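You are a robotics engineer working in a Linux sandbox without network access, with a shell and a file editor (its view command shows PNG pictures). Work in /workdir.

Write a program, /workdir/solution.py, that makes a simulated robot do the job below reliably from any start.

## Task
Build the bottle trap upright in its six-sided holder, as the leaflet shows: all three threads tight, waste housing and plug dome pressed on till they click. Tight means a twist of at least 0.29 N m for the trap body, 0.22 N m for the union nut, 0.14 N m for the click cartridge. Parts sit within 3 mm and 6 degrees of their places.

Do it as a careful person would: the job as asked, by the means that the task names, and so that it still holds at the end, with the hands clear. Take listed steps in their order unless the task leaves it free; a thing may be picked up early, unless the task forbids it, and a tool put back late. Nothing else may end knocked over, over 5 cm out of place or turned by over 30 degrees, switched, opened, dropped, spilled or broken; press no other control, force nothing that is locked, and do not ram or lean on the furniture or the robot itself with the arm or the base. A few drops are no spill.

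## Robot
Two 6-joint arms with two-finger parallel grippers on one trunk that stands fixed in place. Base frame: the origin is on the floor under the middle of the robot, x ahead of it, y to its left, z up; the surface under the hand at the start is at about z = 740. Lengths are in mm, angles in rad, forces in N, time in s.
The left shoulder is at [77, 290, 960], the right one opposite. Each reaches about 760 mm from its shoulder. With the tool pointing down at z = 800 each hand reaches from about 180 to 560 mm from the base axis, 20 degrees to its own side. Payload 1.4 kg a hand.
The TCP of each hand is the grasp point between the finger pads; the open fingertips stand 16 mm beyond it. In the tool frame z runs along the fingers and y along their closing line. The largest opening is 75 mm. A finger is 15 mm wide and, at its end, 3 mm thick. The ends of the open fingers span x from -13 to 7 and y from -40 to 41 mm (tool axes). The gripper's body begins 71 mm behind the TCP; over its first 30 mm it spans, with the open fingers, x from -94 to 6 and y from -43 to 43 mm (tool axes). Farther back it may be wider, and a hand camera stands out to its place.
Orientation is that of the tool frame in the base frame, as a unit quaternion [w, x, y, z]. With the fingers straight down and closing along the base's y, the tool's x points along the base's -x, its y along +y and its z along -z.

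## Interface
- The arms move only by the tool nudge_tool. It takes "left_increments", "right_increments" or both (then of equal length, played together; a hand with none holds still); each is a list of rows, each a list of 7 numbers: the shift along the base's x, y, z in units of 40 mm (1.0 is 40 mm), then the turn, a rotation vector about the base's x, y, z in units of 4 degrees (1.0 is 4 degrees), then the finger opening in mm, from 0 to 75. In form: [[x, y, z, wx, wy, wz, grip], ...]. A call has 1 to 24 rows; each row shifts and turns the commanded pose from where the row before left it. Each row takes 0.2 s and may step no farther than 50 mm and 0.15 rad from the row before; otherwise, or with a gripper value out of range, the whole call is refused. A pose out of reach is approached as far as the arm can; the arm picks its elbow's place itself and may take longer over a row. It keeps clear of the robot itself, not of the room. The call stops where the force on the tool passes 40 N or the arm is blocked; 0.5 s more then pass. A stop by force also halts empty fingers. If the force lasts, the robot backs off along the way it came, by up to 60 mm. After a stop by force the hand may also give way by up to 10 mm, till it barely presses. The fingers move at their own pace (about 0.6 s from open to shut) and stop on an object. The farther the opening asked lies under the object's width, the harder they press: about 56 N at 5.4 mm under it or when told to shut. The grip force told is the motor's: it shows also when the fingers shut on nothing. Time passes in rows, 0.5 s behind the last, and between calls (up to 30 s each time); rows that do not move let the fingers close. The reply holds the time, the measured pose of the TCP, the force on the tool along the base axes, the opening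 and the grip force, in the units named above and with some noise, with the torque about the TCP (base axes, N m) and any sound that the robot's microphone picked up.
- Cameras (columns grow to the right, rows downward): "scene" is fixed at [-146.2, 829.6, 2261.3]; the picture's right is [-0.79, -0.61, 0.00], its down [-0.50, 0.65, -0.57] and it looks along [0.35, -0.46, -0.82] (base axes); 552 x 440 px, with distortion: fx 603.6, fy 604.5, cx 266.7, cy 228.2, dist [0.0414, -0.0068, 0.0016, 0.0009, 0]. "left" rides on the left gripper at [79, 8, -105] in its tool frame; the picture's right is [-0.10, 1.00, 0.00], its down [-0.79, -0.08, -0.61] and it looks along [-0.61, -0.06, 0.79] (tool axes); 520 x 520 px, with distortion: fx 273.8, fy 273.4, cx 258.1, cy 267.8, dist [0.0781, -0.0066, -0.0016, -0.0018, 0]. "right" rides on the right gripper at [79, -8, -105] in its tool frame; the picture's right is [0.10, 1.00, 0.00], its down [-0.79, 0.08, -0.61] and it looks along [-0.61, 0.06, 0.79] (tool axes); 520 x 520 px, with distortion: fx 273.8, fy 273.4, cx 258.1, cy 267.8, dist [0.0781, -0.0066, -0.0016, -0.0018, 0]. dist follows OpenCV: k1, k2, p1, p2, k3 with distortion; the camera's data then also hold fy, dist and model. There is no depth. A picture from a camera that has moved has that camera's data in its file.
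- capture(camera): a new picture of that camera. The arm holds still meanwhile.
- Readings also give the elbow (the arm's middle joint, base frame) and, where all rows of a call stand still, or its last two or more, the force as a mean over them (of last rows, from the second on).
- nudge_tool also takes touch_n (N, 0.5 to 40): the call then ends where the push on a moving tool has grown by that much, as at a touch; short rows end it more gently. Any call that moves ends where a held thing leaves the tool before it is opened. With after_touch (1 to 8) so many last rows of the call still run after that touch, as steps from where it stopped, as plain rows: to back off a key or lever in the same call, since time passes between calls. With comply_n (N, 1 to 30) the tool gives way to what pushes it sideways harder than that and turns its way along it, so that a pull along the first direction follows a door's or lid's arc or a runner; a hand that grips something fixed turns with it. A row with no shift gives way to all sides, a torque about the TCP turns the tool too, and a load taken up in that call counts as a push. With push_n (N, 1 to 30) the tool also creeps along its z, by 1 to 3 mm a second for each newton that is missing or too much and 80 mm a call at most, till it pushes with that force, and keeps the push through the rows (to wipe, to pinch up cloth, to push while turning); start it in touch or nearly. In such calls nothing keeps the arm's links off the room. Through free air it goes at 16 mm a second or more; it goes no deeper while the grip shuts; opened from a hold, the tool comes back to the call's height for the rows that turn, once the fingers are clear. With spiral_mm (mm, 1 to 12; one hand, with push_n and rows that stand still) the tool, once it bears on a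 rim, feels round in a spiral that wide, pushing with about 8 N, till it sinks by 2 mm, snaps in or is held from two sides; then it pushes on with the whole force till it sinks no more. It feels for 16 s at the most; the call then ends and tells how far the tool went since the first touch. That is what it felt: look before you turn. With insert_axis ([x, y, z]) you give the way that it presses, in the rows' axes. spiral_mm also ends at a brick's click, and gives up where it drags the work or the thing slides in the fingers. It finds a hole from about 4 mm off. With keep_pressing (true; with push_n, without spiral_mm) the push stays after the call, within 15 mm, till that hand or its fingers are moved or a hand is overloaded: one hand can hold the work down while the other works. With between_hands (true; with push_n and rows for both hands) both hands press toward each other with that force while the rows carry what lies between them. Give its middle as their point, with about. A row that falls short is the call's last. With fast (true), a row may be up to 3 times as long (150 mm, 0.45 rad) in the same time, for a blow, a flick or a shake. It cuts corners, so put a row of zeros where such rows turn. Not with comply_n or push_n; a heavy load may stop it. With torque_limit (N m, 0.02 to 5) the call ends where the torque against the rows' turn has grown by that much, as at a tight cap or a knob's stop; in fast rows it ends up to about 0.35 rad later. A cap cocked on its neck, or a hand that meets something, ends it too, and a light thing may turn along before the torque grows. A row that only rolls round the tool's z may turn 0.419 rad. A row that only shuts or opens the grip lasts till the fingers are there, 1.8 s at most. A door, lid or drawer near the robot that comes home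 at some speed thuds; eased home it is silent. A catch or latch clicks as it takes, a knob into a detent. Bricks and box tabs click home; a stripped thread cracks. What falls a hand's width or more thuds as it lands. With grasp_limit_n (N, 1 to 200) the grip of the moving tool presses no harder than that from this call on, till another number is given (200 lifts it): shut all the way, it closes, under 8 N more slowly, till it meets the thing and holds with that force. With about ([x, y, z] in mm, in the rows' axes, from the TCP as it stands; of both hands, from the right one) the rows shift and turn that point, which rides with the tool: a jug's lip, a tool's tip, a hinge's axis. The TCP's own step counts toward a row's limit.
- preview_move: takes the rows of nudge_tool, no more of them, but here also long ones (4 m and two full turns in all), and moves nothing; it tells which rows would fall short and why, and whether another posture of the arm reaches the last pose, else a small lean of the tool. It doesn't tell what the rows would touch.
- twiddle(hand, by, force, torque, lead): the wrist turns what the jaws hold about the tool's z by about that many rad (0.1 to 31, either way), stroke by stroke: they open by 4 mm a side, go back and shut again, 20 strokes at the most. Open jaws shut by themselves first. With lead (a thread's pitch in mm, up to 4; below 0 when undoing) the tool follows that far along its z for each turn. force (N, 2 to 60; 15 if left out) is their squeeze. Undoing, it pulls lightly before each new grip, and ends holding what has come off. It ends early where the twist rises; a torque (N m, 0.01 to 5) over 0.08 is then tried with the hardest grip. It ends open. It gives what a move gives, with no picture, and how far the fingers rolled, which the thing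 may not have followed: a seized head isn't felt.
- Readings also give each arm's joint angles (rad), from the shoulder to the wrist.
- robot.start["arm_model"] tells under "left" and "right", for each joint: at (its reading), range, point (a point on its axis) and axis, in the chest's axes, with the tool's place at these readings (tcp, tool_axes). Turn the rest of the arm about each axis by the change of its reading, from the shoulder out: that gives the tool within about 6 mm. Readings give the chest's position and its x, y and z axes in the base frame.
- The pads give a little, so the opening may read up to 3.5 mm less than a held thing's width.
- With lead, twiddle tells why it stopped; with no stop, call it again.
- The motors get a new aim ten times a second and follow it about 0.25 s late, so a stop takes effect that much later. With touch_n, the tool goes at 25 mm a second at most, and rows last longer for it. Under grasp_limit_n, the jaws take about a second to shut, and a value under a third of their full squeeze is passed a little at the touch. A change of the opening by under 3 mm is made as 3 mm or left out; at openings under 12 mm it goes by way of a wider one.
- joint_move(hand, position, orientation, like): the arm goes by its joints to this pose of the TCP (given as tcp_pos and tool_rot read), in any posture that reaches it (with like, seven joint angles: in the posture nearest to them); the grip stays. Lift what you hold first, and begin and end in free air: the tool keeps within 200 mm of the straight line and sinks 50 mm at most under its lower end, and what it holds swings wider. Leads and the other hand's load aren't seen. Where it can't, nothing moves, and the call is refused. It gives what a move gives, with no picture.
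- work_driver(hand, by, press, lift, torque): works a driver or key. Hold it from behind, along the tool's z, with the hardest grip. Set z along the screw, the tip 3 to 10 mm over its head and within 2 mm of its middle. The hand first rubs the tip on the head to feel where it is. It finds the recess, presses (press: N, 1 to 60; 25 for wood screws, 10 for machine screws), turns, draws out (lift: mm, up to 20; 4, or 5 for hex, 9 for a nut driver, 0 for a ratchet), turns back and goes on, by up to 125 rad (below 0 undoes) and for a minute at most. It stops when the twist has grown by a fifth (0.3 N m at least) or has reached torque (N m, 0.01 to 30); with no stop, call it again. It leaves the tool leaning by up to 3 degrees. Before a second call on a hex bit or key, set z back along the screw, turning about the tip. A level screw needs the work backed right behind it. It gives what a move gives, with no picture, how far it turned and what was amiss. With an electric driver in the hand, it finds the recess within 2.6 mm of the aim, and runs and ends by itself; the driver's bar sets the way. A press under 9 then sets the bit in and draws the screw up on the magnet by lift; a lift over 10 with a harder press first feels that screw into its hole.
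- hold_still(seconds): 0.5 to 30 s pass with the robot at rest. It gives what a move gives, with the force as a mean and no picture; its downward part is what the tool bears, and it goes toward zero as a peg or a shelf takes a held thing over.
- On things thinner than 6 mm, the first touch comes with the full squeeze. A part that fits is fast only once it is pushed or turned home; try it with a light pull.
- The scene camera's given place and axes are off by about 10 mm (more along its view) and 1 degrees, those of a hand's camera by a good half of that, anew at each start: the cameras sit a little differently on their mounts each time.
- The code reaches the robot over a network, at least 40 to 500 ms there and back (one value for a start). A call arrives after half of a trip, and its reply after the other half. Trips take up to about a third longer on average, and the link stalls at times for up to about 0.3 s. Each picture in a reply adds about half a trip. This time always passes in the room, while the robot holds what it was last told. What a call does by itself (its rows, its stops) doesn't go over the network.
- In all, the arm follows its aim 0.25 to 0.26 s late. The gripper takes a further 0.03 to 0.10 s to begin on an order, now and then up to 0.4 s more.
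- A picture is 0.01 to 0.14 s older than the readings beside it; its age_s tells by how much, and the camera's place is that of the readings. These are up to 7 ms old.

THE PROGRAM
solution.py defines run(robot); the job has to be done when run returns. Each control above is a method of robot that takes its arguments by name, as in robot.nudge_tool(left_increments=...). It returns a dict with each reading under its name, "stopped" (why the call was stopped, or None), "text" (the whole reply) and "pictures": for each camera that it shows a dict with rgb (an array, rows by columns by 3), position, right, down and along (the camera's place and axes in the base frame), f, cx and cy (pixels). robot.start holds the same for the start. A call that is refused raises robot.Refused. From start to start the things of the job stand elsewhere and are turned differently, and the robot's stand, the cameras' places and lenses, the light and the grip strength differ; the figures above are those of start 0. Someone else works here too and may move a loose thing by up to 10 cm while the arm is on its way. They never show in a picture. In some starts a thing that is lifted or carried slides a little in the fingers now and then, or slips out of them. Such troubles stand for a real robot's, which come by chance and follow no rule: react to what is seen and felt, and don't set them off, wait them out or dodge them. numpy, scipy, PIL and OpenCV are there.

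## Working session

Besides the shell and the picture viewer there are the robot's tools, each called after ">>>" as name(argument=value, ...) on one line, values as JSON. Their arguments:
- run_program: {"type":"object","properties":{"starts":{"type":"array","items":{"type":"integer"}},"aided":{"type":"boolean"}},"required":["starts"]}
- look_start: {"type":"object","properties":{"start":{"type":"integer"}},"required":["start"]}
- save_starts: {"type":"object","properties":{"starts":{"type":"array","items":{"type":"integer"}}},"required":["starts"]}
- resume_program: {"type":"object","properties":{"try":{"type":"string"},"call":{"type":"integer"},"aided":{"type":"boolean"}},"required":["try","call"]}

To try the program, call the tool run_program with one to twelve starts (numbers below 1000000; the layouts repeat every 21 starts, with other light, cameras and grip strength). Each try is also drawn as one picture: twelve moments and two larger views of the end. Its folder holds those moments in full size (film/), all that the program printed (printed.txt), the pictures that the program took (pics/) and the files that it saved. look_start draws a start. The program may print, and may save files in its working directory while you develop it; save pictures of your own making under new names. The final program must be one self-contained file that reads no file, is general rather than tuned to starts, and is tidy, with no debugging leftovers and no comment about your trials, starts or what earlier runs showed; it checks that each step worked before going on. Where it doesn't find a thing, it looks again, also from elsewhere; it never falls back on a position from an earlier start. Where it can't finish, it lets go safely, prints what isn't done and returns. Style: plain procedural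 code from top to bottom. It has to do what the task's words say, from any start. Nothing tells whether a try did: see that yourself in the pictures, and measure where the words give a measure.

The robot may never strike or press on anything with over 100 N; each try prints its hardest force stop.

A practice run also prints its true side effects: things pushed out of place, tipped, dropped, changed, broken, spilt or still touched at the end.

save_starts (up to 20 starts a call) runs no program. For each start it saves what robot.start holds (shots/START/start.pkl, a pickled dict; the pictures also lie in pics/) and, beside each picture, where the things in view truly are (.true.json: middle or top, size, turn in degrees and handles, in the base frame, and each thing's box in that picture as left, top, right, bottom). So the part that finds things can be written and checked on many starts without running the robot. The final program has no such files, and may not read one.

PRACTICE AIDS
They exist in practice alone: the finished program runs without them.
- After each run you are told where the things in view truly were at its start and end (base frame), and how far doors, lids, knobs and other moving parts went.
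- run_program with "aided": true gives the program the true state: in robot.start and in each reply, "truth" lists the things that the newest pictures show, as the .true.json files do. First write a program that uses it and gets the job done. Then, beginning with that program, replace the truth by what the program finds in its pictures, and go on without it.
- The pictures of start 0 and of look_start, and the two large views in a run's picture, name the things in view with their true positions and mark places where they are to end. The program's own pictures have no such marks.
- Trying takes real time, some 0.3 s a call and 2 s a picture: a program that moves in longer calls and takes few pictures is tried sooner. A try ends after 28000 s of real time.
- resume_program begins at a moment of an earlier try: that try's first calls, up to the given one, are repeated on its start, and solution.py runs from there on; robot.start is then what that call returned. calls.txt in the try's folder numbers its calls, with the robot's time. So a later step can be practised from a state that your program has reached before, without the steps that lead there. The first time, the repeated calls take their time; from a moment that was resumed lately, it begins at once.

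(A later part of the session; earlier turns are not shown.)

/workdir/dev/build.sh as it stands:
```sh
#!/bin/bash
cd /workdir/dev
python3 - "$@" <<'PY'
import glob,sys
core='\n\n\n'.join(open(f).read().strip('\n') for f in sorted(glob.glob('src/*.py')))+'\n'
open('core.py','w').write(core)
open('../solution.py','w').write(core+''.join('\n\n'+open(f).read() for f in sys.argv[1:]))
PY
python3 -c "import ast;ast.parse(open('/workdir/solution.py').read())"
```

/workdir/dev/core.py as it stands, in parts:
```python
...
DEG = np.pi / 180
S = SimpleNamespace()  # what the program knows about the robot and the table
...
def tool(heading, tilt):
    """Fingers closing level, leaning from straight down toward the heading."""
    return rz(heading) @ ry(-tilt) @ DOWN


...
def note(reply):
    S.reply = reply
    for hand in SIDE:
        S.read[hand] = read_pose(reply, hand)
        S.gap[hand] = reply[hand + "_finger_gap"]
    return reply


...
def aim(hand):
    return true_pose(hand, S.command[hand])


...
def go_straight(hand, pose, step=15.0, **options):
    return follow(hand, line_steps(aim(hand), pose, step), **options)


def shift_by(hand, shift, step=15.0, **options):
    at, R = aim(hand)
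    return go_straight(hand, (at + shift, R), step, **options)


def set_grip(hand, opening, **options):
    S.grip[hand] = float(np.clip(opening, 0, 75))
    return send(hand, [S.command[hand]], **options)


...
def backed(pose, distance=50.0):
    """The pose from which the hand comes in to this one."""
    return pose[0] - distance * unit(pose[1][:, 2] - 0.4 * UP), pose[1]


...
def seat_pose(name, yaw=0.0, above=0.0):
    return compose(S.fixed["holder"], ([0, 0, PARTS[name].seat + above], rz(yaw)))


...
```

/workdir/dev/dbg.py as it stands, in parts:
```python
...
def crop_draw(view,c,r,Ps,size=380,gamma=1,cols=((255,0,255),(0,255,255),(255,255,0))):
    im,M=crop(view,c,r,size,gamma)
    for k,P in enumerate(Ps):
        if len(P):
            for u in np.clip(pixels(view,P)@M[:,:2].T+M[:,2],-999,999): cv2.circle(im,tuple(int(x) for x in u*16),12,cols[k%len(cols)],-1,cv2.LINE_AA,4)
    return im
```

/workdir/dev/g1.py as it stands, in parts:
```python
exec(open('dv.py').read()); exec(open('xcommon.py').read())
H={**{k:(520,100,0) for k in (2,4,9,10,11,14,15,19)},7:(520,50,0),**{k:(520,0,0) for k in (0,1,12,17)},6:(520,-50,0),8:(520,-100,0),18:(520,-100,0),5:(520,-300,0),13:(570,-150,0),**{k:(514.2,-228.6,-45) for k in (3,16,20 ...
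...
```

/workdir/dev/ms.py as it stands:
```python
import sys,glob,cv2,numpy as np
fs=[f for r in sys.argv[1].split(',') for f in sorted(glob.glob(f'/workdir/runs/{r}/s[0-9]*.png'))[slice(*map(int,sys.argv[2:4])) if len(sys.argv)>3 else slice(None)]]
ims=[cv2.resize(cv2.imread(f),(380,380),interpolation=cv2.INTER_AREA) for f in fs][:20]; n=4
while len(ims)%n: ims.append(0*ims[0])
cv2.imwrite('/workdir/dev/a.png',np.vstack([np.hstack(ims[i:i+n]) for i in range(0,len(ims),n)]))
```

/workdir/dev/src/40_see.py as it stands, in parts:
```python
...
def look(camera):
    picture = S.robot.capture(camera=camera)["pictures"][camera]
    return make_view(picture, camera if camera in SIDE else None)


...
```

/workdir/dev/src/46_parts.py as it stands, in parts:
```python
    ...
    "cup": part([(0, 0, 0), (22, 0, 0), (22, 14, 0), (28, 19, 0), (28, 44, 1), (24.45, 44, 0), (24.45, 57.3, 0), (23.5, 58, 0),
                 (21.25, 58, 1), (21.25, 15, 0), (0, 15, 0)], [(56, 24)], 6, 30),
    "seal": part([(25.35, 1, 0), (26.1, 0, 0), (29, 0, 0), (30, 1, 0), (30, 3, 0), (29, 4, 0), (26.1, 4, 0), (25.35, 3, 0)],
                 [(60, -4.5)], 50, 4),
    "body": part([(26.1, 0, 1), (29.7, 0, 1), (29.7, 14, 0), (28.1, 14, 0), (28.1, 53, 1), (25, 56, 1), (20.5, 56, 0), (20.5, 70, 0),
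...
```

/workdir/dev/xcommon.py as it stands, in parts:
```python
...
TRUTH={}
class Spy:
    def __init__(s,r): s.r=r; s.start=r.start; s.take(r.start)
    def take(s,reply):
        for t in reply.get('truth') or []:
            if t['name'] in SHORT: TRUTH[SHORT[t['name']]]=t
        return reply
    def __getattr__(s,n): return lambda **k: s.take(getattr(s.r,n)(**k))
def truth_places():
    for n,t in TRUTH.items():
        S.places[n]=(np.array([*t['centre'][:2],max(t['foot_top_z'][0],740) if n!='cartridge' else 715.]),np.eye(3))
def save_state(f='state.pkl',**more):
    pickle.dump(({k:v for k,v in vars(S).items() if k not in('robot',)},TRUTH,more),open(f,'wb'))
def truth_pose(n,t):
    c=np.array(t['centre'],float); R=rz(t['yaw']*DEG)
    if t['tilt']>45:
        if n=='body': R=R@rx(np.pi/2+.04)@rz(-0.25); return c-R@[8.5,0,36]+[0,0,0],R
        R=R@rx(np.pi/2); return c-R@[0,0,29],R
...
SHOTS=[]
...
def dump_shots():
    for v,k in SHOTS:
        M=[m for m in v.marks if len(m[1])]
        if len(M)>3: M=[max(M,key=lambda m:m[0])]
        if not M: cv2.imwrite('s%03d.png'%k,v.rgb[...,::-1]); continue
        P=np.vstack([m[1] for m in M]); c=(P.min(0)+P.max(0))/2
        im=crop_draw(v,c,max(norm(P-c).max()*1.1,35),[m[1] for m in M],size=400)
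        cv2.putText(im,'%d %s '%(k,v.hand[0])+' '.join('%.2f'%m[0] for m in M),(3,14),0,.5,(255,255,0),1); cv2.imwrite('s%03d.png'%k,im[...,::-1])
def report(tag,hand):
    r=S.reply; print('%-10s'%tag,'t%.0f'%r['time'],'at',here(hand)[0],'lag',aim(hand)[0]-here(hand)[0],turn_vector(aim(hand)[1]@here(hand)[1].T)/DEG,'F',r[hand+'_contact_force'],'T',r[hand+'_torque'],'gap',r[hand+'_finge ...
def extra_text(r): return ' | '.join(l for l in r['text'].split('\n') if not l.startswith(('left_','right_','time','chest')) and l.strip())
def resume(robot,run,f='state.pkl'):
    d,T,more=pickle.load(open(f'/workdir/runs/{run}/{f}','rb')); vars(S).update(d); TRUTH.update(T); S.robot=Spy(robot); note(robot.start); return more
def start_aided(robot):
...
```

```bash
cd /workdir; ls runs; for s in 8 19; do echo ==== $s; sed -e 's/| joints allow[^|]*//; s/| head pan[^|]*//' runs/008_start$s/printed.txt | cut -c1-260; done
```

```text
002_start1
004_start4
005_start4
006_start1
006_start3
006_start4
006_start8
007_start4
007_start8
008_start19
008_start8
==== 8
holder [514.89 -94.17 740.  ] [array([-0.35,  2.14, -0.11,  2.12,  0.96, -0.39]), array([ 0.01,  0.51, -0.31,  0.37, -2.1 ,  4.24])]
== cup left 0 [135.  30.] 180.0
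seen 0.7920600052581294 216 [-9.79  7.58 -0.63] [-0.14  0.06  0.69]
at part    t100 at [442.41 160.26 781.01] lag [-0.15  0.41 -1.35] [-0.23  0.11  0.07] F [-2.3, 0.3, 1.5] T [0.02, 0.03, -0.03] gap 75.0 0.0  left joints allow a turn about the tool's z of: [2.094, -2.094] 
settled    t104 at [442.21 159.57 780.  ] lag [-0.14  1.01 -0.2 ] [-0.06 -0.06  0.13] F [0.2, 0.6, -1.4] T [0.0, 0.0, 0.0] gap 75.0 0.0  left joints allow a turn about the tool's z of: [2.094, -2.094] 
seen 0.7668224466411914 219 [-1.22 -1.51  0.04] [ 0.01  0.24 -0.23]
settled    t106 at [440.94 158.8  779.82] lag [-0.47  1.21 -0.47] [ 0.1  -0.12  0.42] F [2.9, -1.0, -2.8] T [0.03, -0.03, 0.0] gap 75.0 0.0  left joints allow a turn about the tool's z of: [2.094, -2.094] 
hold err [0.05 0.51 0.09]
closed     t108 at [440.72 159.48 780.67] lag [-0.25  0.53 -1.32] [ 0.04 -0.36  0.05] F [-3.0, 1.0, -0.6] T [0.02, -0.04, 0.06] gap 53.7 31.2  left joints allow a turn about the tool's z of: [2.094, -2.094] 
lifted     t110 at [425.84 164.7  832.18] lag [ 0.65 -0.01 -0.67] [ 0.02 -0.25  0.16] F [3.5, -0.3, -1.3] T [-0.04, -0.04, -0.04] gap 53.7 30.9  left joints allow a turn about the tool's z of: [2.094, -2.094] 
held 0.6774633308159607 216 [-0.4   0.08 -0.07] [0.01 0.05 0.11]
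hover      t114 at [510.65 -90.22 807.64] lag [ 1.72 -1.55  0.48] [-0.32 -0.31 -0.07] F [-8.0, 8.2, -0.5] T [-0.01, -0.04, 0.02] gap 53.7 31.3  left joints allow a turn about the tool's z of: [1.92, -2.094] 
held 0.716346289526391 216 [ 0.1  -0.01 -0.05] [0.04 0.08 0.09]
tower 0.6981865711151112 83 [-1.6  -0.42 -1.  ] [-0.2   0.11 -0.04] sd [0.2  0.19 0.28]
moved      t116 at [509.62 -90.63 802.43] lag [ 1.19 -1.59  1.69] [-0.37 -0.24  0.08] F [3.8, -2.3, -0.8] T [-0.01, 0.07, -0.02] gap 53.7 30.7  left joints allow a turn about the tool's z of: [1.92, -2.094] 
settled    t120 at [510.91 -92.8  806.35] lag [ 1.19 -0.78 -0.37] [-0.09 -0.12 -0.09] F [-7.9, 6.8, 0.0] T [-0.04, -0.02, -0.06] gap 53.7 30.8  left joints allow a turn about the tool's z of: [1.92, -2.094] 
held 0.7030287320788071 214 [-0.03  0.    0.03] [ 0.01 -0.01  0.07]
tower 0.6830254188178962 83 [-1.93 -0.39 -0.68] [-0.17  0.15 -0.03] sd [0.18 0.16 0.24]
moved      t121 at [509.01 -90.99 800.74] lag [ 1.45 -1.17  0.71] [-0.28 -0.4  -0.06] F [8.1, -7.1, -2.6] T [0.04, -0.01, 0.02] gap 53.7 31.2  left joints allow a turn about the tool's z of: [1.92, -2.094] 
settled    t125 at [510.65 -92.42 802.22] lag [ 1.    0.09 -1.65] [-0.27 -0.21 -0.34] F [3.5, -1.7, 0.2] T [-0.04, 0.0, -0.01] gap 53.7 30.7  left joints allow a turn about the tool's z of: [1.92, -2.094] 
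 14.0 off [-0.54  0.08 14.59] down       t126 at [509.93 -92.08 800.06] lag [ 1.59 -0.07 -0.6 ] [-0.34 -0.3  -0.22] F [6.8, -5.1, -0.5] T [0.02, 0.04, -0.04] gap 53.7 30.3  left joints allow a turn about the tool's z of: [1.92, -2.094] 
 12.0 off [ 1.26 -1.01 13.69] down       t126 at [511.72 -93.17 799.16] lag [ 0.17  0.96 -1.71] [-0.11 -0.12 -0.28] F [-5.0, 5.3, -0.3] T [-0.04, 0.05, 0.01] gap 53.7 30.9  left joints allow a turn about the tool's z of: [1.92, -2.094] 
 10.0 off [ 0.01  0.25 10.7 ] down       t127 at [510.47 -91.92 796.16] lag [ 1.42 -0.29 -0.71] [-0.37 -0.41 -0.21] F [3.0, -1.5, -0.5] T [0.02, 0.02, 0.02] gap 53.7 30.8  left joints allow a turn about the tool's z of: [1.92, -2.094] 
  8.0 off [0.29 0.36 9.78] down       t128 at [510.76 -91.81 795.25] lag [ 1.14 -0.39 -1.79] [-0.31 -0.32 -0.33] F [0.3, 0.3, 1.0] T [0.04, 0.01, 0.02] gap 53.7 30.9  left joints allow a turn about the tool's z of: [1.92, -2.094] 
  6.0 off [-0.14  0.32  6.28] down       t129 at [510.33 -91.85 791.75] lag [ 1.56 -0.35 -0.3 ] [-0.31 -0.31 -0.33] F [4.8, -2.9, -0.7] T [0.02, 0.06, -0.01] gap 53.7 31.3  left joints allow a turn about the tool's z of: [1.92, -2.094] 
  2.0 off [0.33 0.16 3.37] down       t130 at [510.79 -92.   788.84] lag [ 1.1  -0.2  -1.39] [-0.31 -0.31 -0.33] F [1.8, -0.4, 0.3] T [0.02, 0.03, -0.01] gap 53.7 30.9  left joints allow a turn about the tool's z of: [1.92, -2.094] 
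 -2.0 off [0.6  0.29 1.67] down       t131 at [511.07 -91.87 787.14] lag [ 0.82 -0.32 -3.68] [-0.31 -0.32 -0.33] F [4.8, -3.7, 3.7] T [0.0, 0.05, 0.02] gap 53.7 30.6  left joints allow a turn about the tool's z of: [1.92, -2.094] 
 -6.0 off [0.58 0.7  0.17] down       t132 at [511.05 -91.46 785.63] lag [ 0.84 -0.74 -6.18] [-0.2  -0.36 -0.3 ] F [3.4, -2.3, 7.2] T [0.02, 0.21, -0.01] gap 53.7 31.1  left joints allow a turn about the tool's z of: [1.92, -2.094] 
after 0.851643831667557 [-1.36  1.44  1.64] {'name': 'trap cup', 'centre': [520.0, -100.0, 777.0], 'size': [56.0, 56.0, 58.0], 'yaw': 150.0, 'tilt': 0, 'foot_top_z': [748.0, 806.0]}
== seal right 0 [135.  30.] -111.31252382315557
seen 0.9742783097680154 128 [-2.06  5.52 -1.08] [-0.01  0.1  -0.  ]
at part    t142 at [ 460.03 -263.47  766.07] lag [ 0.7  -0.22 -1.35] [ 0.14 -0.07 -0.2 ] F [-2.1, 0.3, 1.3] T [0.0, -0.01, 0.02] gap 75.0 0.0  right joints allow a turn about the tool's z of: [2.967, -1.222] 
settled    t145 at [ 459.77 -264.45  764.42] lag [ 0.49  0.07 -0.2 ] [-0.13 -0.26 -0.15] F [2.5, 0.2, -2.7] T [0.0, 0.01, -0.01] gap 75.0 0.0  right joints allow a turn about the tool's z of: [2.967, -1.222] 
seen 0.9652840515801363 128 [ 0.31 -0.49  1.1 ] [-0.02  0.03 -0.  ]
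settled    t149 at [ 460.84 -263.86  765.59] lag [-0.36 -0.67  0.34] [-0.18 -0.26  0.16] F [1.4, 0.1, -1.2] T [0.0, 0.01, 0.01] gap 75.0 0.0  right joints allow a turn about the tool's z of: [2.967, -1.222] 
hold err [-0.05 -0.39 -0.25]
closed     t152 at [ 459.82 -262.89  766.54] lag [ 0.66 -1.64 -0.61] [-0.4  -0.29 -0.41] F [1.9, -0.5, 1.7] T [0.03, 0.05, 0.1] gap 45.1 3.0  right joints allow a turn about the tool's z of: [2.967, -1.222] 
lifted     t155 at [ 451.95 -275.03  818.87] lag [-0.66  0.3  -0.29] [ 0.   -0.04  0.01] F [1.2, 0.1, 1.1] T [0.02, 0.0, 0.09] gap 0.0 9.0  right joints allow a turn about the tool's z of: [2.967, -1.222] 
held 0.19649336946169255 110 [-0.97  0.04 -2.4 ] [-0.02  0.13  0.01]
Traceback (most recent call last):
  File "solution.py", line 1265, in run
    hand,way,yaw=x_pick(name); seat,above=x_hover(name,hand,yaw); x_descend(hand,seat,above,rise(name)); x_release(name,hand,way,yaw)
                                          ~~~~~~~^^^^^^^^^^^^^^^
  File "solution.py", line 1243, in x_hover
    travel(hand,(goal[0]+[0,0,14],goal[1])); go_straight(hand,goal,5); report('hover',hand)
    ~~~~~~^^^^^^^^^^^^^^^^^^^^^^^^^^^^^^^^^
  File "solution.py", line 376, in travel
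    raise Trouble(f"the {hand} hand was stopped on its way")
<run_path>.Trouble: the right hand was stopped on its way
==== 19
holder [523.44  96.87 740.  ] [array([ 0.21, -0.35,  0.12, -1.92, -0.56, -3.63]), array([-1.19,  0.05, -0.23,  0.1 , -2.62, -1.39])]
== cup left 0 [285.  30.] 60.000000000000036
seen 0.6523848887374305 218 [ 4.35 -2.61 -2.7 ] [ 0.03  0.08 -1.17]
at part    t114 at [648.4  424.26 777.81] lag [ 0.47 -0.73 -0.22] [ 0.3   0.03 -0.16] F [6.5, 0.7, -0.1] T [-0.02, 0.08, 0.02] gap 75.1 0.1  left joints allow a turn about the tool's z of: [1.047, -1.571] 
settled    t117 at [649.51 423.96 779.11] lag [-0.43 -1.39 -0.41] [0.18 0.14 0.06] F [8.2, 1.1, -1.6] T [-0.01, 0.05, 0.02] gap 75.1 0.2  left joints allow a turn about the tool's z of: [1.047, -1.571] 
seen 0.6006726216331774 221 [ 0.65 -1.32 -0.52] [-0.17  0.06  0.38]
settled    t122 at [650.09 421.83 776.89] lag [-0.83 -0.49 -0.26] [ 0.2   0.26 -0.  ] F [-3.7, 0.5, 0.1] T [-0.04, -0.04, -0.01] gap 75.1 0.1  left joints allow a turn about the tool's z of: [0.349, -1.571] 
hold err [ 0.13  0.68 -0.29]
closed     t124 at [649.66 422.74 776.65] lag [-0.39 -1.4  -0.01] [ 0.28 -0.21 -0.13] F [-9.1, -1.1, -0.2] T [0.01, -0.03, 0.01] gap 53.7 29.8  left joints allow a turn about the tool's z of: [0.349, -1.571] 
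lifted     t126 at [638.2  413.6  826.66] lag [-0.7  -0.96  2.18] [0.35 0.18 0.06] F [7.1, 0.5, -0.9] T [-0.01, -0.05, 0.01] gap 53.7 29.3  left joints allow a turn about the tool's z of: [2.618, -1.571] 
held 0.5727139624812004 218 [-1.49 -0.05 -1.8 ] [ 0.12  0.41 -0.02]
hover      t131 at [518.    98.33 805.57] lag [ 2.03 -0.52  0.21] [ 0.17 -0.51 -0.25] F [0.9, -0.3, 1.5] T [-0.01, 0.06, -0.04] gap 53.7 30.0  left joints allow a turn about the tool's z of: [2.269, -1.92] 
held 0.594657568792227 217 [ 0.21  0.02 -0.04] [-0.    0.32  0.11]
tower 0.5983608880355128 138 [-0.92  0.19 -0.79] [-0.07  0.24 -0.03] sd [0.12 0.09 0.15]
moved      t133 at [517.39  99.56 800.52] lag [ 1.72 -1.54  1.52] [ 0.18 -0.67 -0.25] F [1.8, -1.0, -1.3] T [0.05, 0.04, 0.01] gap 53.7 29.8  left joints allow a turn about the tool's z of: [2.269, -1.92] 
settled    t136 at [519.36  98.24 802.16] lag [ 1.34 -2.45  1.16] [ 0.03 -0.34  0.12] F [-0.8, 0.8, 0.5] T [0.03, 0.04, 0.01] gap 53.7 29.7  left joints allow a turn about the tool's z of: [2.269, -1.92] 
held 0.5912052610262605 216 [-0.03 -0.03  0.  ] [ 0.07 -0.04  0.07]
tower 0.5507875700028866 139 [-0.9  -0.02 -0.36] [-0.08  0.16  0.05] sd [0.12 0.11 0.15]
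moved      t137 at [517.56  99.24 799.06] lag [ 1.56 -1.44  0.41] [ 0.01 -0.25 -0.03] F [1.4, -0.2, -0.2] T [0.04, 0.02, 0.0] gap 53.7 29.4  left joints allow a turn about the tool's z of: [2.269, -1.92] 
settled    t142 at [518.03  97.73 798.96] lag [ 2.19 -2.35  1.6 ] [ 0.08 -0.4  -0.16] F [1.4, -0.1, 0.1] T [0.03, 0.02, 0.04] gap 53.7 29.5  left joints allow a turn about the tool's z of: [2.269, -1.92] 
 14.0 off [ 0.01  0.15 12.88] down       t142 at [519.14  97.95 796.36] lag [ 1.84 -2.51  1.1 ] [ 0.19 -0.41 -0.13] F [-3.6, 1.5, 1.5] T [0.04, 0.07, 0.04] gap 53.7 30.0  left joints allow a turn about the tool's z of: [2.269, -1.92] 
 12.0 off [-0.01 -0.46 12.19] down       t144 at [519.12  97.34 795.67] lag [ 1.85 -2.01 -0.2 ] [ 0.2  -0.3  -0.13] F [1.9, -0.7, 0.4] T [0.03, 0.05, 0.01] gap 53.7 29.3  left joints allow a turn about the tool's z of: [2.269, -1.92] 
 10.0 off [ 0.09 -0.76 10.09] down       t144 at [519.22  97.05 793.57] lag [ 1.74 -1.71 -0.1 ] [ 0.2  -0.3  -0.13] F [-3.3, 0.6, 1.0] T [-0.04, -0.01, -0.01] gap 53.7 29.4  left joints allow a turn about the tool's z of: [2.269, -1.92] 
  8.0 off [0.61 0.54 9.18] down       t146 at [519.73  98.35 792.66] lag [ 1.22 -3.   -1.2 ] [ 0.08 -0.4  -0.16] F [-4.2, 1.7, 4.6] T [-0.11, -0.04, -0.01] gap 53.7 29.7  left joints allow a turn about the tool's z of: [2.269, -1.92] 
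  6.0 off [-0.09  0.25  8.38] down       t146 at [519.04  98.05 791.86] lag [ 1.91 -2.71 -2.4 ] [ 0.18 -0.52 -0.12] F [-9.3, 3.9, 8.5] T [-0.15, -0.1, -0.02] gap 53.7 29.4  left joints allow a turn about the tool's z of: [2.269, -1.92] 
  2.0 off [-0.29  0.15  1.19] down       t147 at [518.83  97.95 784.66] lag [ 2.1  -2.61  0.8 ] [ 0.06 -0.62 -0.15] F [-0.9, -0.1, 1.2] T [0.05, 0.07, 0.02] gap 53.7 29.7  left joints allow a turn about the tool's z of: [2.269, -1.92] 
 -2.0 off [-0.1   0.46  0.  ] down       t148 at [519.03  98.26 783.48] lag [ 1.9  -2.91 -2.01] [ 0.07 -0.51 -0.15] F [-4.6, 1.9, 7.8] T [0.01, 0.23, 0.02] gap 53.7 30.4  left joints allow a turn about the tool's z of: [2.269, -1.92] 
 -6.0 off [ 0.1   0.36 -1.  ] down       t149 at [519.23  98.16 782.48] lag [ 1.69 -2.8  -5.01] [ 0.07 -0.51 -0.15] F [-4.0, 2.6, 13.5] T [-0.16, 0.2, -0.07] gap 53.7 29.5  left joints allow a turn about the tool's z of: [2.269, -1.92] 
after 0.7417918674307871 [-0.96 -0.49  1.61] {'name': 'trap cup', 'centre': [520.0, 100.0, 777.0], 'size': [56.0, 56.0, 58.0], 'yaw': 30.0, 'tilt': 0, 'foot_top_z': [748.0, 806.0]}
== seal left 0 [45. 30.] -67.97949334957397
seen 0.7926110824889926 126 [ 3.88 -2.35 -2.8 ] [-0.11  0.09 -0.  ]
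at part    t160 at [465.63 -64.35 762.56] lag [ 1.05 -2.76  0.43] [-0.19 -0.25 -0.08] F [-5.5, 5.2, 1.3] T [0.04, -0.01, 0.05] gap 73.7 0.1  left joints allow a turn about the tool's z of: [2.094, -2.094] 
settled    t164 at [466.69 -67.64 762.63] lag [ 0.22 -0.78  0.58] [-0.08 -0.24 -0.13] F [-1.6, 1.1, 1.3] T [-0.01, -0.03, 0.02] gap 73.7 0.2  left joints allow a turn about the tool's z of: [2.094, -2.094] 
seen 0.7721837184739958 128 [-1.46 -0.48  0.75] [-0.19  0.19  0.  ]
settled    t168 at [464.69 -66.84 763.8 ] lag [ 0.73 -1.99  0.94] [-0.   -0.28  0.05] F [2.3, -2.0, -0.8] T [-0.01, 0.04, 0.0] gap 73.7 0.0  left joints allow a turn about the tool's z of: [2.094, -2.094] 
hold err [-0.73 -0.14  0.49]
closed     t174 at [464.49 -69.72 766.39] lag [ 0.92  0.9  -1.65] [ 0.48 -0.28  0.56] F [0.9, 0.1, 2.0] T [-0.02, 0.03, -0.13] gap 41.6 5.6  left joints allow a turn about the tool's z of: [2.094, -2.094] 
lifted     t178 at [455.68 -57.61 814.92] lag [-0.49  0.28  1.86] [ 0.22  0.17 -0.1 ] F [0.6, -1.4, -2.2] T [-0.01, -0.11, 0.01] gap 0.0 15.6  left joints allow a turn about the tool's z of: [2.094, -2.094] 
held 0.11806150259962449 113 [1.46 0.02 0.89] [ 0.01 -1.2  -0.  ]
hover      t182 at [519.94  97.76 826.35] lag [0.82 0.27 0.06] [-0.02  0.09 -0.12] F [-2.1, 1.5, 0.8] T [-0.01, 0.01, 0.0] gap 0.0 16.9  left joints allow a turn about the tool's z of: [2.094, -1.92] 
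held 0.1677061228181342 108 [-0.02  0.08  0.94] [ 0.   -2.54  0.  ]
tower 0.7398273129108583 144 [-0.4   1.24  0.63] [-0.12  0.29  0.  ] sd [0.19 0.13 0.18]
moved      t184 at [519.79  98.52 824.76] lag [0.69 0.6  0.23] [ 0.25  0.16 -0.18] F [-4.8, 2.0, 0.4] T [-0.01, -0.05, 0.06] gap 0.0 16.4  left joints allow a turn about the tool's z of: [2.094, -1.92] 
settled    t187 at [520.42  98.89 824.83] lag [0.26 0.89 0.41] [ 0.07  0.22 -0.22] F [-2.7, 1.5, -0.1] T [-0.02, 0.02, -0.02] gap 0.0 16.1  left joints allow a turn about the tool's z of: [2.094, -1.92] 
held 0.14337991326009347 106 [-0.71 -0.02 -1.95] [ 0.01 -1.57 -0.01]
tower 0.7301873844471982 144 [-0.24  1.08  1.08] [-0.18  0.13  0.  ] sd [0.18 0.12 0.18]
moved      t188 at [521.7   98.98 820.65] lag [-0.53 -0.22 -0.21] [0.11 0.21 0.08] F [-3.3, 0.9, 0.3] T [0.0, 0.01, 0.03] gap 0.0 15.9  left joints allow a turn about the tool's z of: [2.094, -1.92] 
settled    t192 at [520.7   98.66 820.6 ] lag [ 0.67  0.23 -1.17] [-0.15 -0.25 -0.31] F [0.9, 0.2, 0.4] T [0.0, 0.0, -0.04] gap 0.0 16.6  left joints allow a turn about the tool's z of: [2.094, -1.92] 
 15.0 off [-0.75  0.81 15.53] down       t193 at [520.42  99.56 818.98] lag [ 1.27 -0.6  -0.54] [-0.2  -0.49 -0.32] F [-4.5, 2.0, 0.5] T [-0.02, -0.02, 0.03] gap 0.0 16.4  left joints allow a turn about the tool's z of: [2.094, -1.92] 
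 13.0 off [-0.67  0.21 13.86] down       t194 at [520.5   98.97 817.31] lag [ 1.71 -0.57 -0.87] [-0.15 -0.24 -0.31] F [-0.6, -0.6, 1.2] T [-0.01, 0.02, 0.02] gap 0.0 16.5  left joints allow a turn about the tool's z of: [2.094, -1.92] 
 11.0 off [-0.08 -0.19 11.03] down       t195 at [521.09  98.57 814.49] lag [ 1.11 -0.17 -0.05] [-0.18 -0.38 -0.32] F [-2.5, 1.0, 0.8] T [-0.01, 0.03, -0.01] gap 0.0 16.7  left joints allow a turn about the tool's z of: [2.094, -1.92] 
  9.0 off [ 0.62 -0.08  9.03] down       t196 at [521.79  98.67 812.48] lag [ 0.41 -0.27 -0.04] [-0.18 -0.38 -0.32] F [-0.5, 0.1, 0.5] T [0.03, 0.03, -0.04] gap 0.0 16.8  left joints allow a turn about the tool's z of: [2.094, -1.92] 
  7.0 off [ 0.31 -0.28  7.13] down       t197 at [521.48  98.47 810.59] lag [ 0.71 -0.07 -0.15] [-0.18 -0.38 -0.32] F [-0.4, -0.1, 0.2] T [0.01, 0.07, 0.01] gap 0.0 16.4  left joints allow a turn about the tool's z of: [2.094, -1.92] 
  3.0 off [ 0.3  -0.27  3.44] down       t198 at [521.47  98.48 806.89] lag [ 0.71 -0.07 -0.45] [-0.18 -0.38 -0.32] F [1.0, -1.4, 1.3] T [0.02, 0.03, 0.01] gap 0.0 16.9  left joints allow a turn about the tool's z of: [2.094, -1.92] 
 -1.0 off [ 0.2  -0.17 -0.15] down       t199 at [521.37  98.59 803.3 ] lag [ 0.81 -0.18 -0.86] [-0.18 -0.38 -0.32] F [1.1, -1.0, 1.3] T [0.02, 0.04, -0.04] gap 0.0 16.7  left joints allow a turn about the tool's z of: [2.094, -1.92] 
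 -5.0 off [ 0.49  0.44 -3.34] down       t200 at [521.66  99.2  800.11] lag [ 0.52 -0.79 -1.67] [-0.15 -0.38 -0.43] F [-0.5, -0.9, 0.9] T [0.05, 0.0, -0.03] gap 0.0 16.2  left joints allow a turn about the tool's z of: [2.094, -1.92] 
after 0.15889256481257114 [ 1.83 -3.19  1.48] {'name': 'cup seal', 'centre': [463.0, -68.0, 756.0], 'size': [60.0, 60.0, 4.0], 'yaw': -90.0, 'tilt': 0, 'foot_top_z': [754.0, 758.0]}
```

```bash
cd /workdir/dev; python3 ms.py 008_start8,008_start19; ls ../runs/008_start19 ../runs/008_start19/film; tail -30 ../runs/008_start19/calls.txt | cut -c1-200
```

```text
../runs/008_start19:
calls.txt
film
film.png
pics
printed.txt
s000.png
s001.png
s002.png
s003.png
s004.png
s005.png
s006.png
s007.png
s008.png
s009.png
s010.png
s011.png
solution.py
state.pkl

../runs/008_start19/film:
00_0s.png
01_17s.png
02_33s.png
03_54s.png
04_69s.png
05_92s.png
06_106s.png
07_126s.png
08_142s.png
09_166s.png
10_187s.png
11_214s.png
109 174.3 s nudge_tool
110 176.4 s nudge_tool
111 177.8 s nudge_tool
112 178.0 s capture
113 180.9 s nudge_tool
114 182.2 s nudge_tool
115 182.4 s capture
116 183.8 s nudge_tool
117 184.7 s nudge_tool
118 185.7 s nudge_tool
119 186.6 s nudge_tool
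120 186.9 s capture
121 188.4 s nudge_tool
122 189.3 s nudge_tool
123 190.3 s nudge_tool
124 191.2 s nudge_tool
125 192.2 s nudge_tool
126 193.2 s nudge_tool
127 194.1 s nudge_tool
128 195.1 s nudge_tool
129 196.1 s nudge_tool
130 197.0 s nudge_tool
131 198.0 s nudge_tool
132 198.9 s nudge_tool
133 199.9 s nudge_tool
134 200.8 s nudge_tool
135 206.6 s nudge_tool
136 209.0 s nudge_tool
137 209.2 s capture
138 214.1 s nudge_tool
```

View /workdir/dev/a.png

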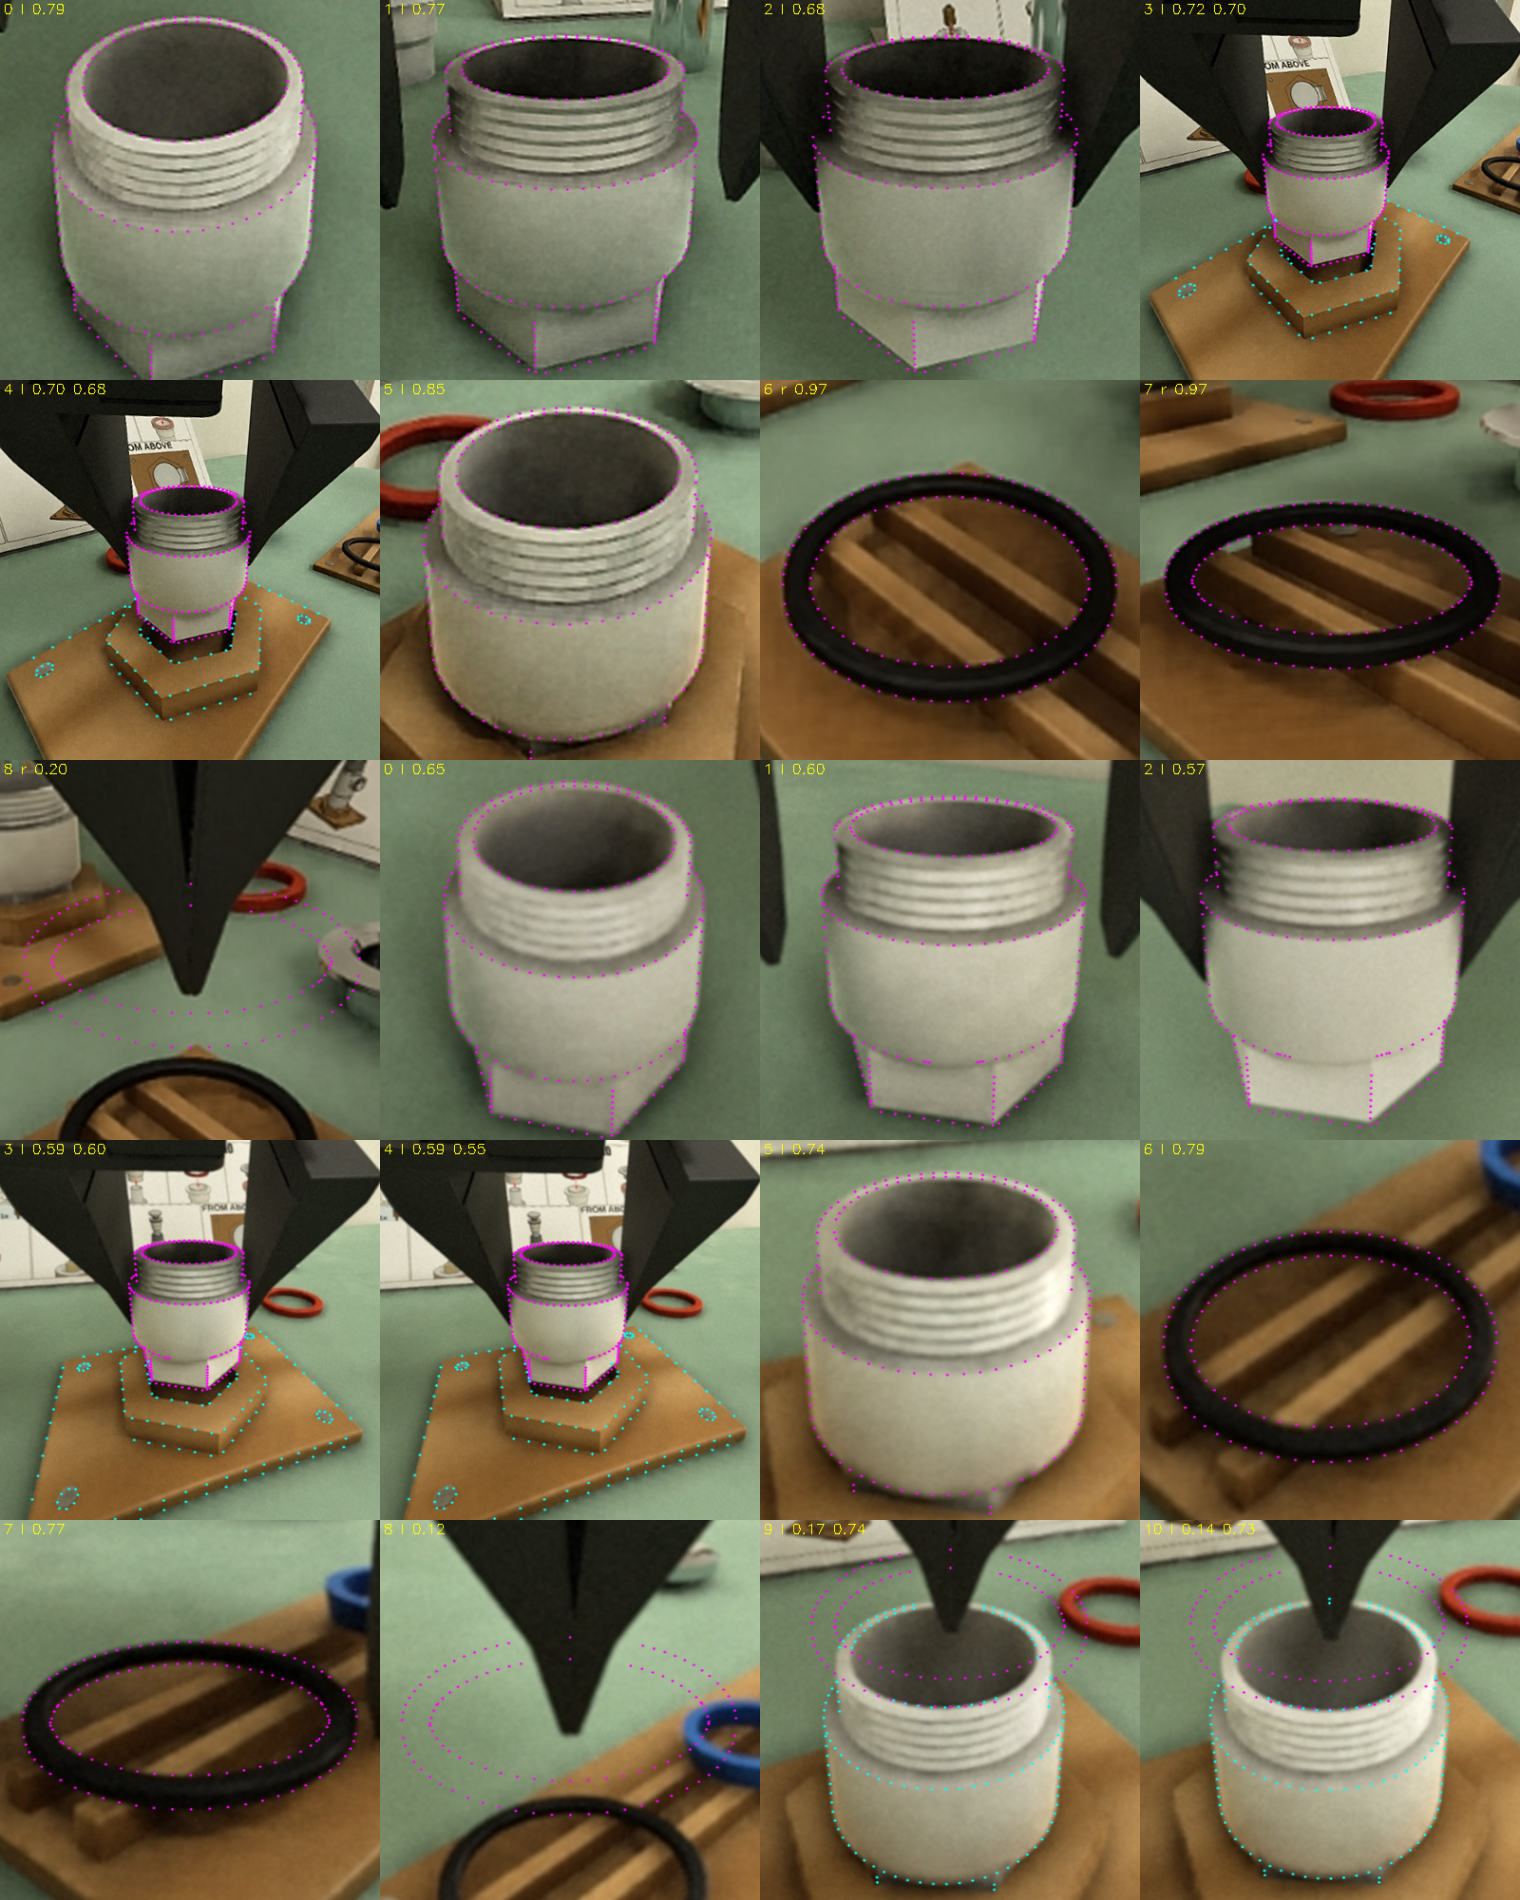

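View /workdir/runs/008_start19/film.png

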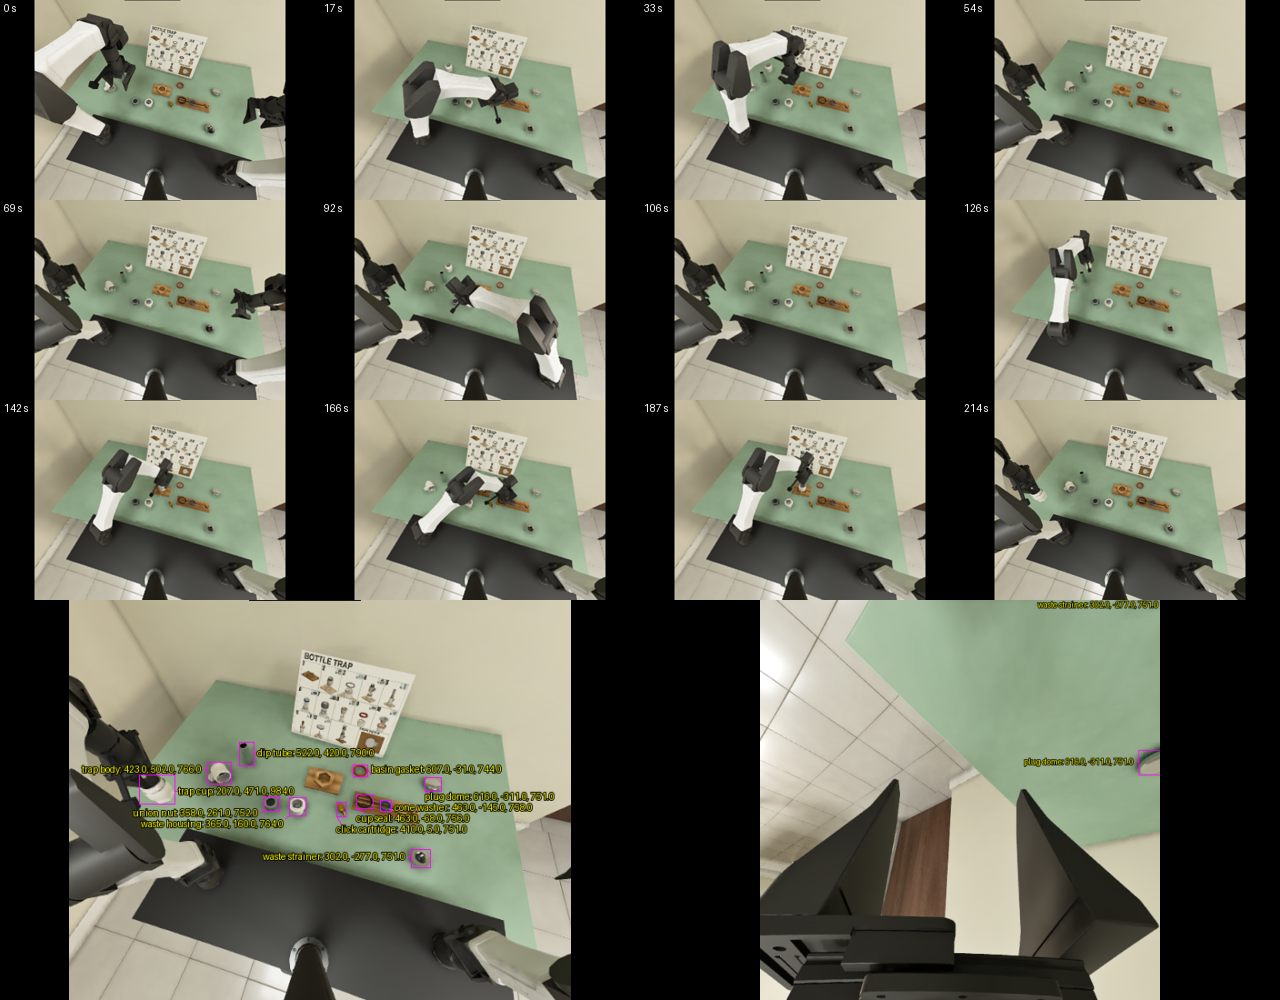

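```bash
cd /workdir/dev; sed -n 1,3p ../runs/008_start19/calls.txt; sed -n 100,112p ../runs/008_start19/calls.txt; python3 - <<'E'
s=open('xcommon.py').read()
s=s.replace("""    def __init__(s,r): s.r=r; s.start=r.start; s.take(r.start)""","""    def __init__(s,r,n=0): s.r=r; s.start=r.start; s.take(r.start); s.n=n""")
s=s.replace("""    def __getattr__(s,n): return lambda **k: s.take(getattr(s.r,n)(**k))""","""    def __getattr__(s,n):
        def call(**k):
            s.n+=1; return s.take(getattr(s.r,n)(**k))
        return call
def checkpoint(**more):
    save_state('state_%d.pkl'%S.robot.n,**more); print('CHECKPOINT',S.robot.n,'t',S.reply['time'])
def restore(robot,run,n):
    more=resume(robot,run,'state_%d.pkl'%n); S.robot.n=n; return more
def snap(cam,c=None,r=50,tag=''):
    v=look(cam); c=v.tool[0] if c is None else np.array(c,float); k=len(SHOTS); SHOTS.append((v,k)); v.marks=[]; v.snap=(c,r,tag); return v""")
s=s.replace("""        M=[m for m in v.marks if len(m[1])]
""","""        M=[m for m in v.marks if len(m[1])]
        if hasattr(v,'snap'):
            im=crop_draw(v,v.snap[0],v.snap[1],[m[1] for m in M],size=400); cv2.putText(im,'%d %s '%(k,v.snap[2]),(3,14),0,.5,(255,255,0),1); cv2.imwrite('s%03d.png'%k,im[...,::-1]); continue
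""")
s=s.replace("""l.startswith(('left_','right_','time','chest'))""","""l.startswith(('left_','right_','time','chest','head pan','left joints allow','right joints allow'))""")
s=s.replace("S.robot=Spy(robot); note(robot.start); return more","S.robot=Spy(robot); note(robot.start if 'time' in robot.start and 'left_tcp_pos' in robot.start else S.reply); return more")
open('xcommon.py','w').write(s)
E
sed -i 's/seat, 6, 30/XX/; s/\[(56, 24)\], 6, 30)/[(56, 24)], 8, 30)/; s/\[(60, -4.5)\], 50, 4)/[(60, -4.5)], 52, 4)/' src/46_parts.py; grep -n "56, 24\|60, -4.5" src/46_parts.py
```

```text
1 2.1 s nudge_tool
2 4.3 s nudge_tool
3 4.5 s capture
100 161.3 s nudge_tool
101 162.2 s nudge_tool
102 163.2 s nudge_tool
103 164.1 s nudge_tool
104 164.4 s capture
105 165.7 s nudge_tool
106 166.6 s nudge_tool
107 167.6 s nudge_tool
108 168.5 s nudge_tool
109 174.3 s nudge_tool
110 176.4 s nudge_tool
111 177.8 s nudge_tool
112 178.0 s capture
11:                 (21.25, 58, 1), (21.25, 15, 0), (0, 15, 0)], [(56, 24)], 8, 30),
13:                 [(60, -4.5)], 52, 4),
```

```bash
cd /workdir/dev; grep -n "def checkpoint\|def restore\|def snap" xcommon.py; cat > e5.py <<'E'
def run(robot):
    try:
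        resume(robot,'008_start19'); S.robot.n=108; hand='left'
        S.command=dict(S.read); S.built=['cup']; S.places['cup']=seat_pose('cup',60*DEG); del S.places['seal']
        S.grip[hand]=75; report('start',hand); snap(hand,None,50,'75')
        for g in (64,60,57,54,50):
            set_grip(hand,g,grasp_limit_n=200); report('g%d'%g,hand); snap(hand,None,50,str(g))
        set_grip(hand,66); set_grip(hand,57); report('57',hand); snap(hand,None,50,'57')
        shift_by(hand,[0,0,15],8); report('lift',hand); snap(hand,None,50,'lift')
        go_straight(hand,backed(aim(hand),40)); report('lift',hand); snap(hand,None,50,'lift'); print(TRUTH['seal'])
        for g in (54,50,45,38):
            set_grip(hand,g); report('g%d'%g,hand); snap(hand,None,50,str(g)); print(TRUTH['seal'])
    finally: dump_shots()
E
./build.sh xcommon.py e5.py
```

```text
14:def checkpoint(**more):
16:def restore(robot,run,n):
18:def snap(cam,c=None,r=50,tag=''):
```

>>> resume_program(try="008_start19", call=108, aided=true)

```text
start 19: the program ran to its end; ended at 189 s after 26 calls; force stops 0; side effects: none; picture: runs/009_start19/film.png
truly, at the start (base frame, mm): trap cup middle [647.0, 428.0, 769.0], turned 82.0 degrees; cup seal middle [465.0, -67.0, 756.0], turned -90.0 degrees; dip tube middle [522.0, 420.0, 790.0], turned -92.0 degrees; cone washer middle [463.0, -145.0, 758.0], turned -93.0 degrees; basin gasket middle [607.0, -31.0, 744.0], turned -7.0 degrees; waste strainer middle [302.0, -277.0, 751.0], turned 104.0 degrees; trap body middle [423.0, 502.0, 766.0], turned 141.0 degrees; union nut middle [358.0, 261.0, 752.0], turned 175.0 degrees; waste housing middle [365.0, 160.0, 764.0], turned -86.0 degrees; click cartridge middle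 [410.0, 5.0, 751.0], turned -144.0 degrees; plug dome middle [616.0, -311.0, 751.0], turned 50.0 degrees
truly, at the end (base frame, mm): trap cup middle [520.0, 100.0, 777.0], turned 30.0 degrees; cup seal middle [450.0, -57.0, 754.0], turned -88.0 degrees; dip tube middle [522.0, 420.0, 790.0], turned -92.0 degrees; cone washer middle [463.0, -145.0, 758.0], turned -93.0 degrees; basin gasket middle [607.0, -31.0, 744.0], turned -7.0 degrees; waste strainer middle [302.0, -277.0, 751.0], turned 104.0 degrees; trap body middle [423.0, 502.0, 766.0], turned 141.0 degrees; union nut middle [358.0, 261.0, 752.0], turned 175.0 degrees; waste housing middle [365.0, 160.0, 764.0], turned -86.0 degrees; click cartridge middle [410.0, 5.0, 751.0], turned -144.0 degrees; plug dome middle [616.0, -311.0, 751.0], turned 50.0 degrees; leaflet middle [813.0, 90.0, 873.0], turned -95.0 degrees
t168 at [464.69 -66.84 763.9 ] lag [0. 0. 0.] [0. 0. 0.] F [3.5, -2.6, -0.7] T [0.02, 0.02, 0.0] gap 73.7 0.1  
g64        t170 at [465.58 -67.94 765.59] lag [-0.89  1.11 -1.69] [0.05 0.13 0.03] F [0.5, -0.6, -0.1] T [-0.05, 0.03, 0.01] gap 63.7 0.0  
g60        t171 at [465.68 -67.94 765.49] lag [-0.99  1.11 -1.59] [0.05 0.13 0.03] F [0.6, -0.1, 0.6] T [0.03, 0.01, 0.01] gap 59.7 0.1  
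g57        t173 at [465.78 -68.04 765.58] lag [-1.09  1.21 -1.68] [0.05 0.13 0.03] F [-0.5, 0.0, 0.4] T [-0.05, -0.03, -0.02] gap 56.7 1.3  
g54        t175 at [465.28 -68.34 765.39] lag [-0.59  1.5  -1.49] [0.15 0.09 0.05] F [2.4, -2.3, -0.5] T [0.04, 0.01, -0.01] gap 52.9 1.0  
g50        t176 at [464.99 -68.3  765.2 ] lag [-0.3   1.47 -1.3 ] [ 0.56 -0.06  0.16] F [2.8, -2.6, -1.6] T [-0.05, 0.04, -0.03] gap 48.9 0.3  
57         t179 at [465.37 -67.84 765.21] lag [-0.67  1.   -1.31] [ 0.12  0.22 -0.09] F [0.4, 0.2, 0.2] T [-0.02, 0.02, 0.02] gap 57.0 0.1  
lift       t180 at [465.08 -67.6  777.88] lag [-0.39  0.77  1.  ] [ 0.    0.23 -0.15] F [-0.4, -0.3, -1.4] T [-0.08, -0.02, 0.0] gap 57.2 0.7  
lift       t182 at [455.47 -58.73 816.29] lag [-1.19  2.43 -0.25] [ 0.17  0.34 -0.1 ] F [3.3, -3.4, -2.0] T [-0.01, -0.04, 0.02] gap 57.2 0.1  
{'name': 'cup seal', 'centre': [455.0, -57.0, 807.0], 'size': [60.0, 60.0, 4.0], 'yaw': -89.0, 'tilt': 0, 'foot_top_z': [805.0, 809.0]}
g54        t183 at [454.49 -57.34 816.6 ] lag [-0.2   1.03 -0.56] [ 0.02  0.25 -0.15] F [2.7, -3.0, -0.4] T [-0.01, 0.01, -0.01] gap 53.2 0.0  
{'name': 'cup seal', 'centre': [450.0, -57.0, 754.0], 'size': [60.0, 60.0, 4.0], 'yaw': -88.0, 'tilt': 11, 'foot_top_z': [744.0, 763.0]}
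g50        t185 at [454.49 -57.34 816.6 ] lag [-0.2   1.03 -0.56] [ 0.02  0.25 -0.15] F [-1.4, -1.1, -1.4] T [0.0, 0.0, -0.03] gap 50.2 0.1  
{'name': 'cup seal', 'centre': [450.0, -57.0, 754.0], 'size': [60.0, 60.0, 4.0], 'yaw': -88.0, 'tilt': 11, 'foot_top_z': [744.0, 763.0]}
g45        t187 at [454.49 -57.44 816.8 ] lag [-0.2   1.13 -0.76] [ 0.02  0.25 -0.15] F [0.1, 1.2, -0.5] T [-0.03, -0.01, -0.01] gap 45.1 0.1  
{'name': 'cup seal', 'centre': [450.0, -57.0, 754.0], 'size': [60.0, 60.0, 4.0], 'yaw': -88.0, 'tilt': 11, 'foot_top_z': [744.0, 763.0]}
g38        t188 at [454.49 -57.44 816.7 ] lag [-0.2   1.13 -0.66] [ 0.02  0.25 -0.15] F [-0.6, -0.1, 0.1] T [0.0, -0.02, 0.02] gap 38.1 0.0  
{'name': 'cup seal', 'centre': [450.0, -57.0, 754.0], 'size': [60.0, 60.0, 4.0], 'yaw': -88.0, 'tilt': 11, 'foot_top_z': [744.0, 763.0]}
```

```bash
cd /workdir/dev; python3 ms.py 009_start19
```

```text
(no output)
```

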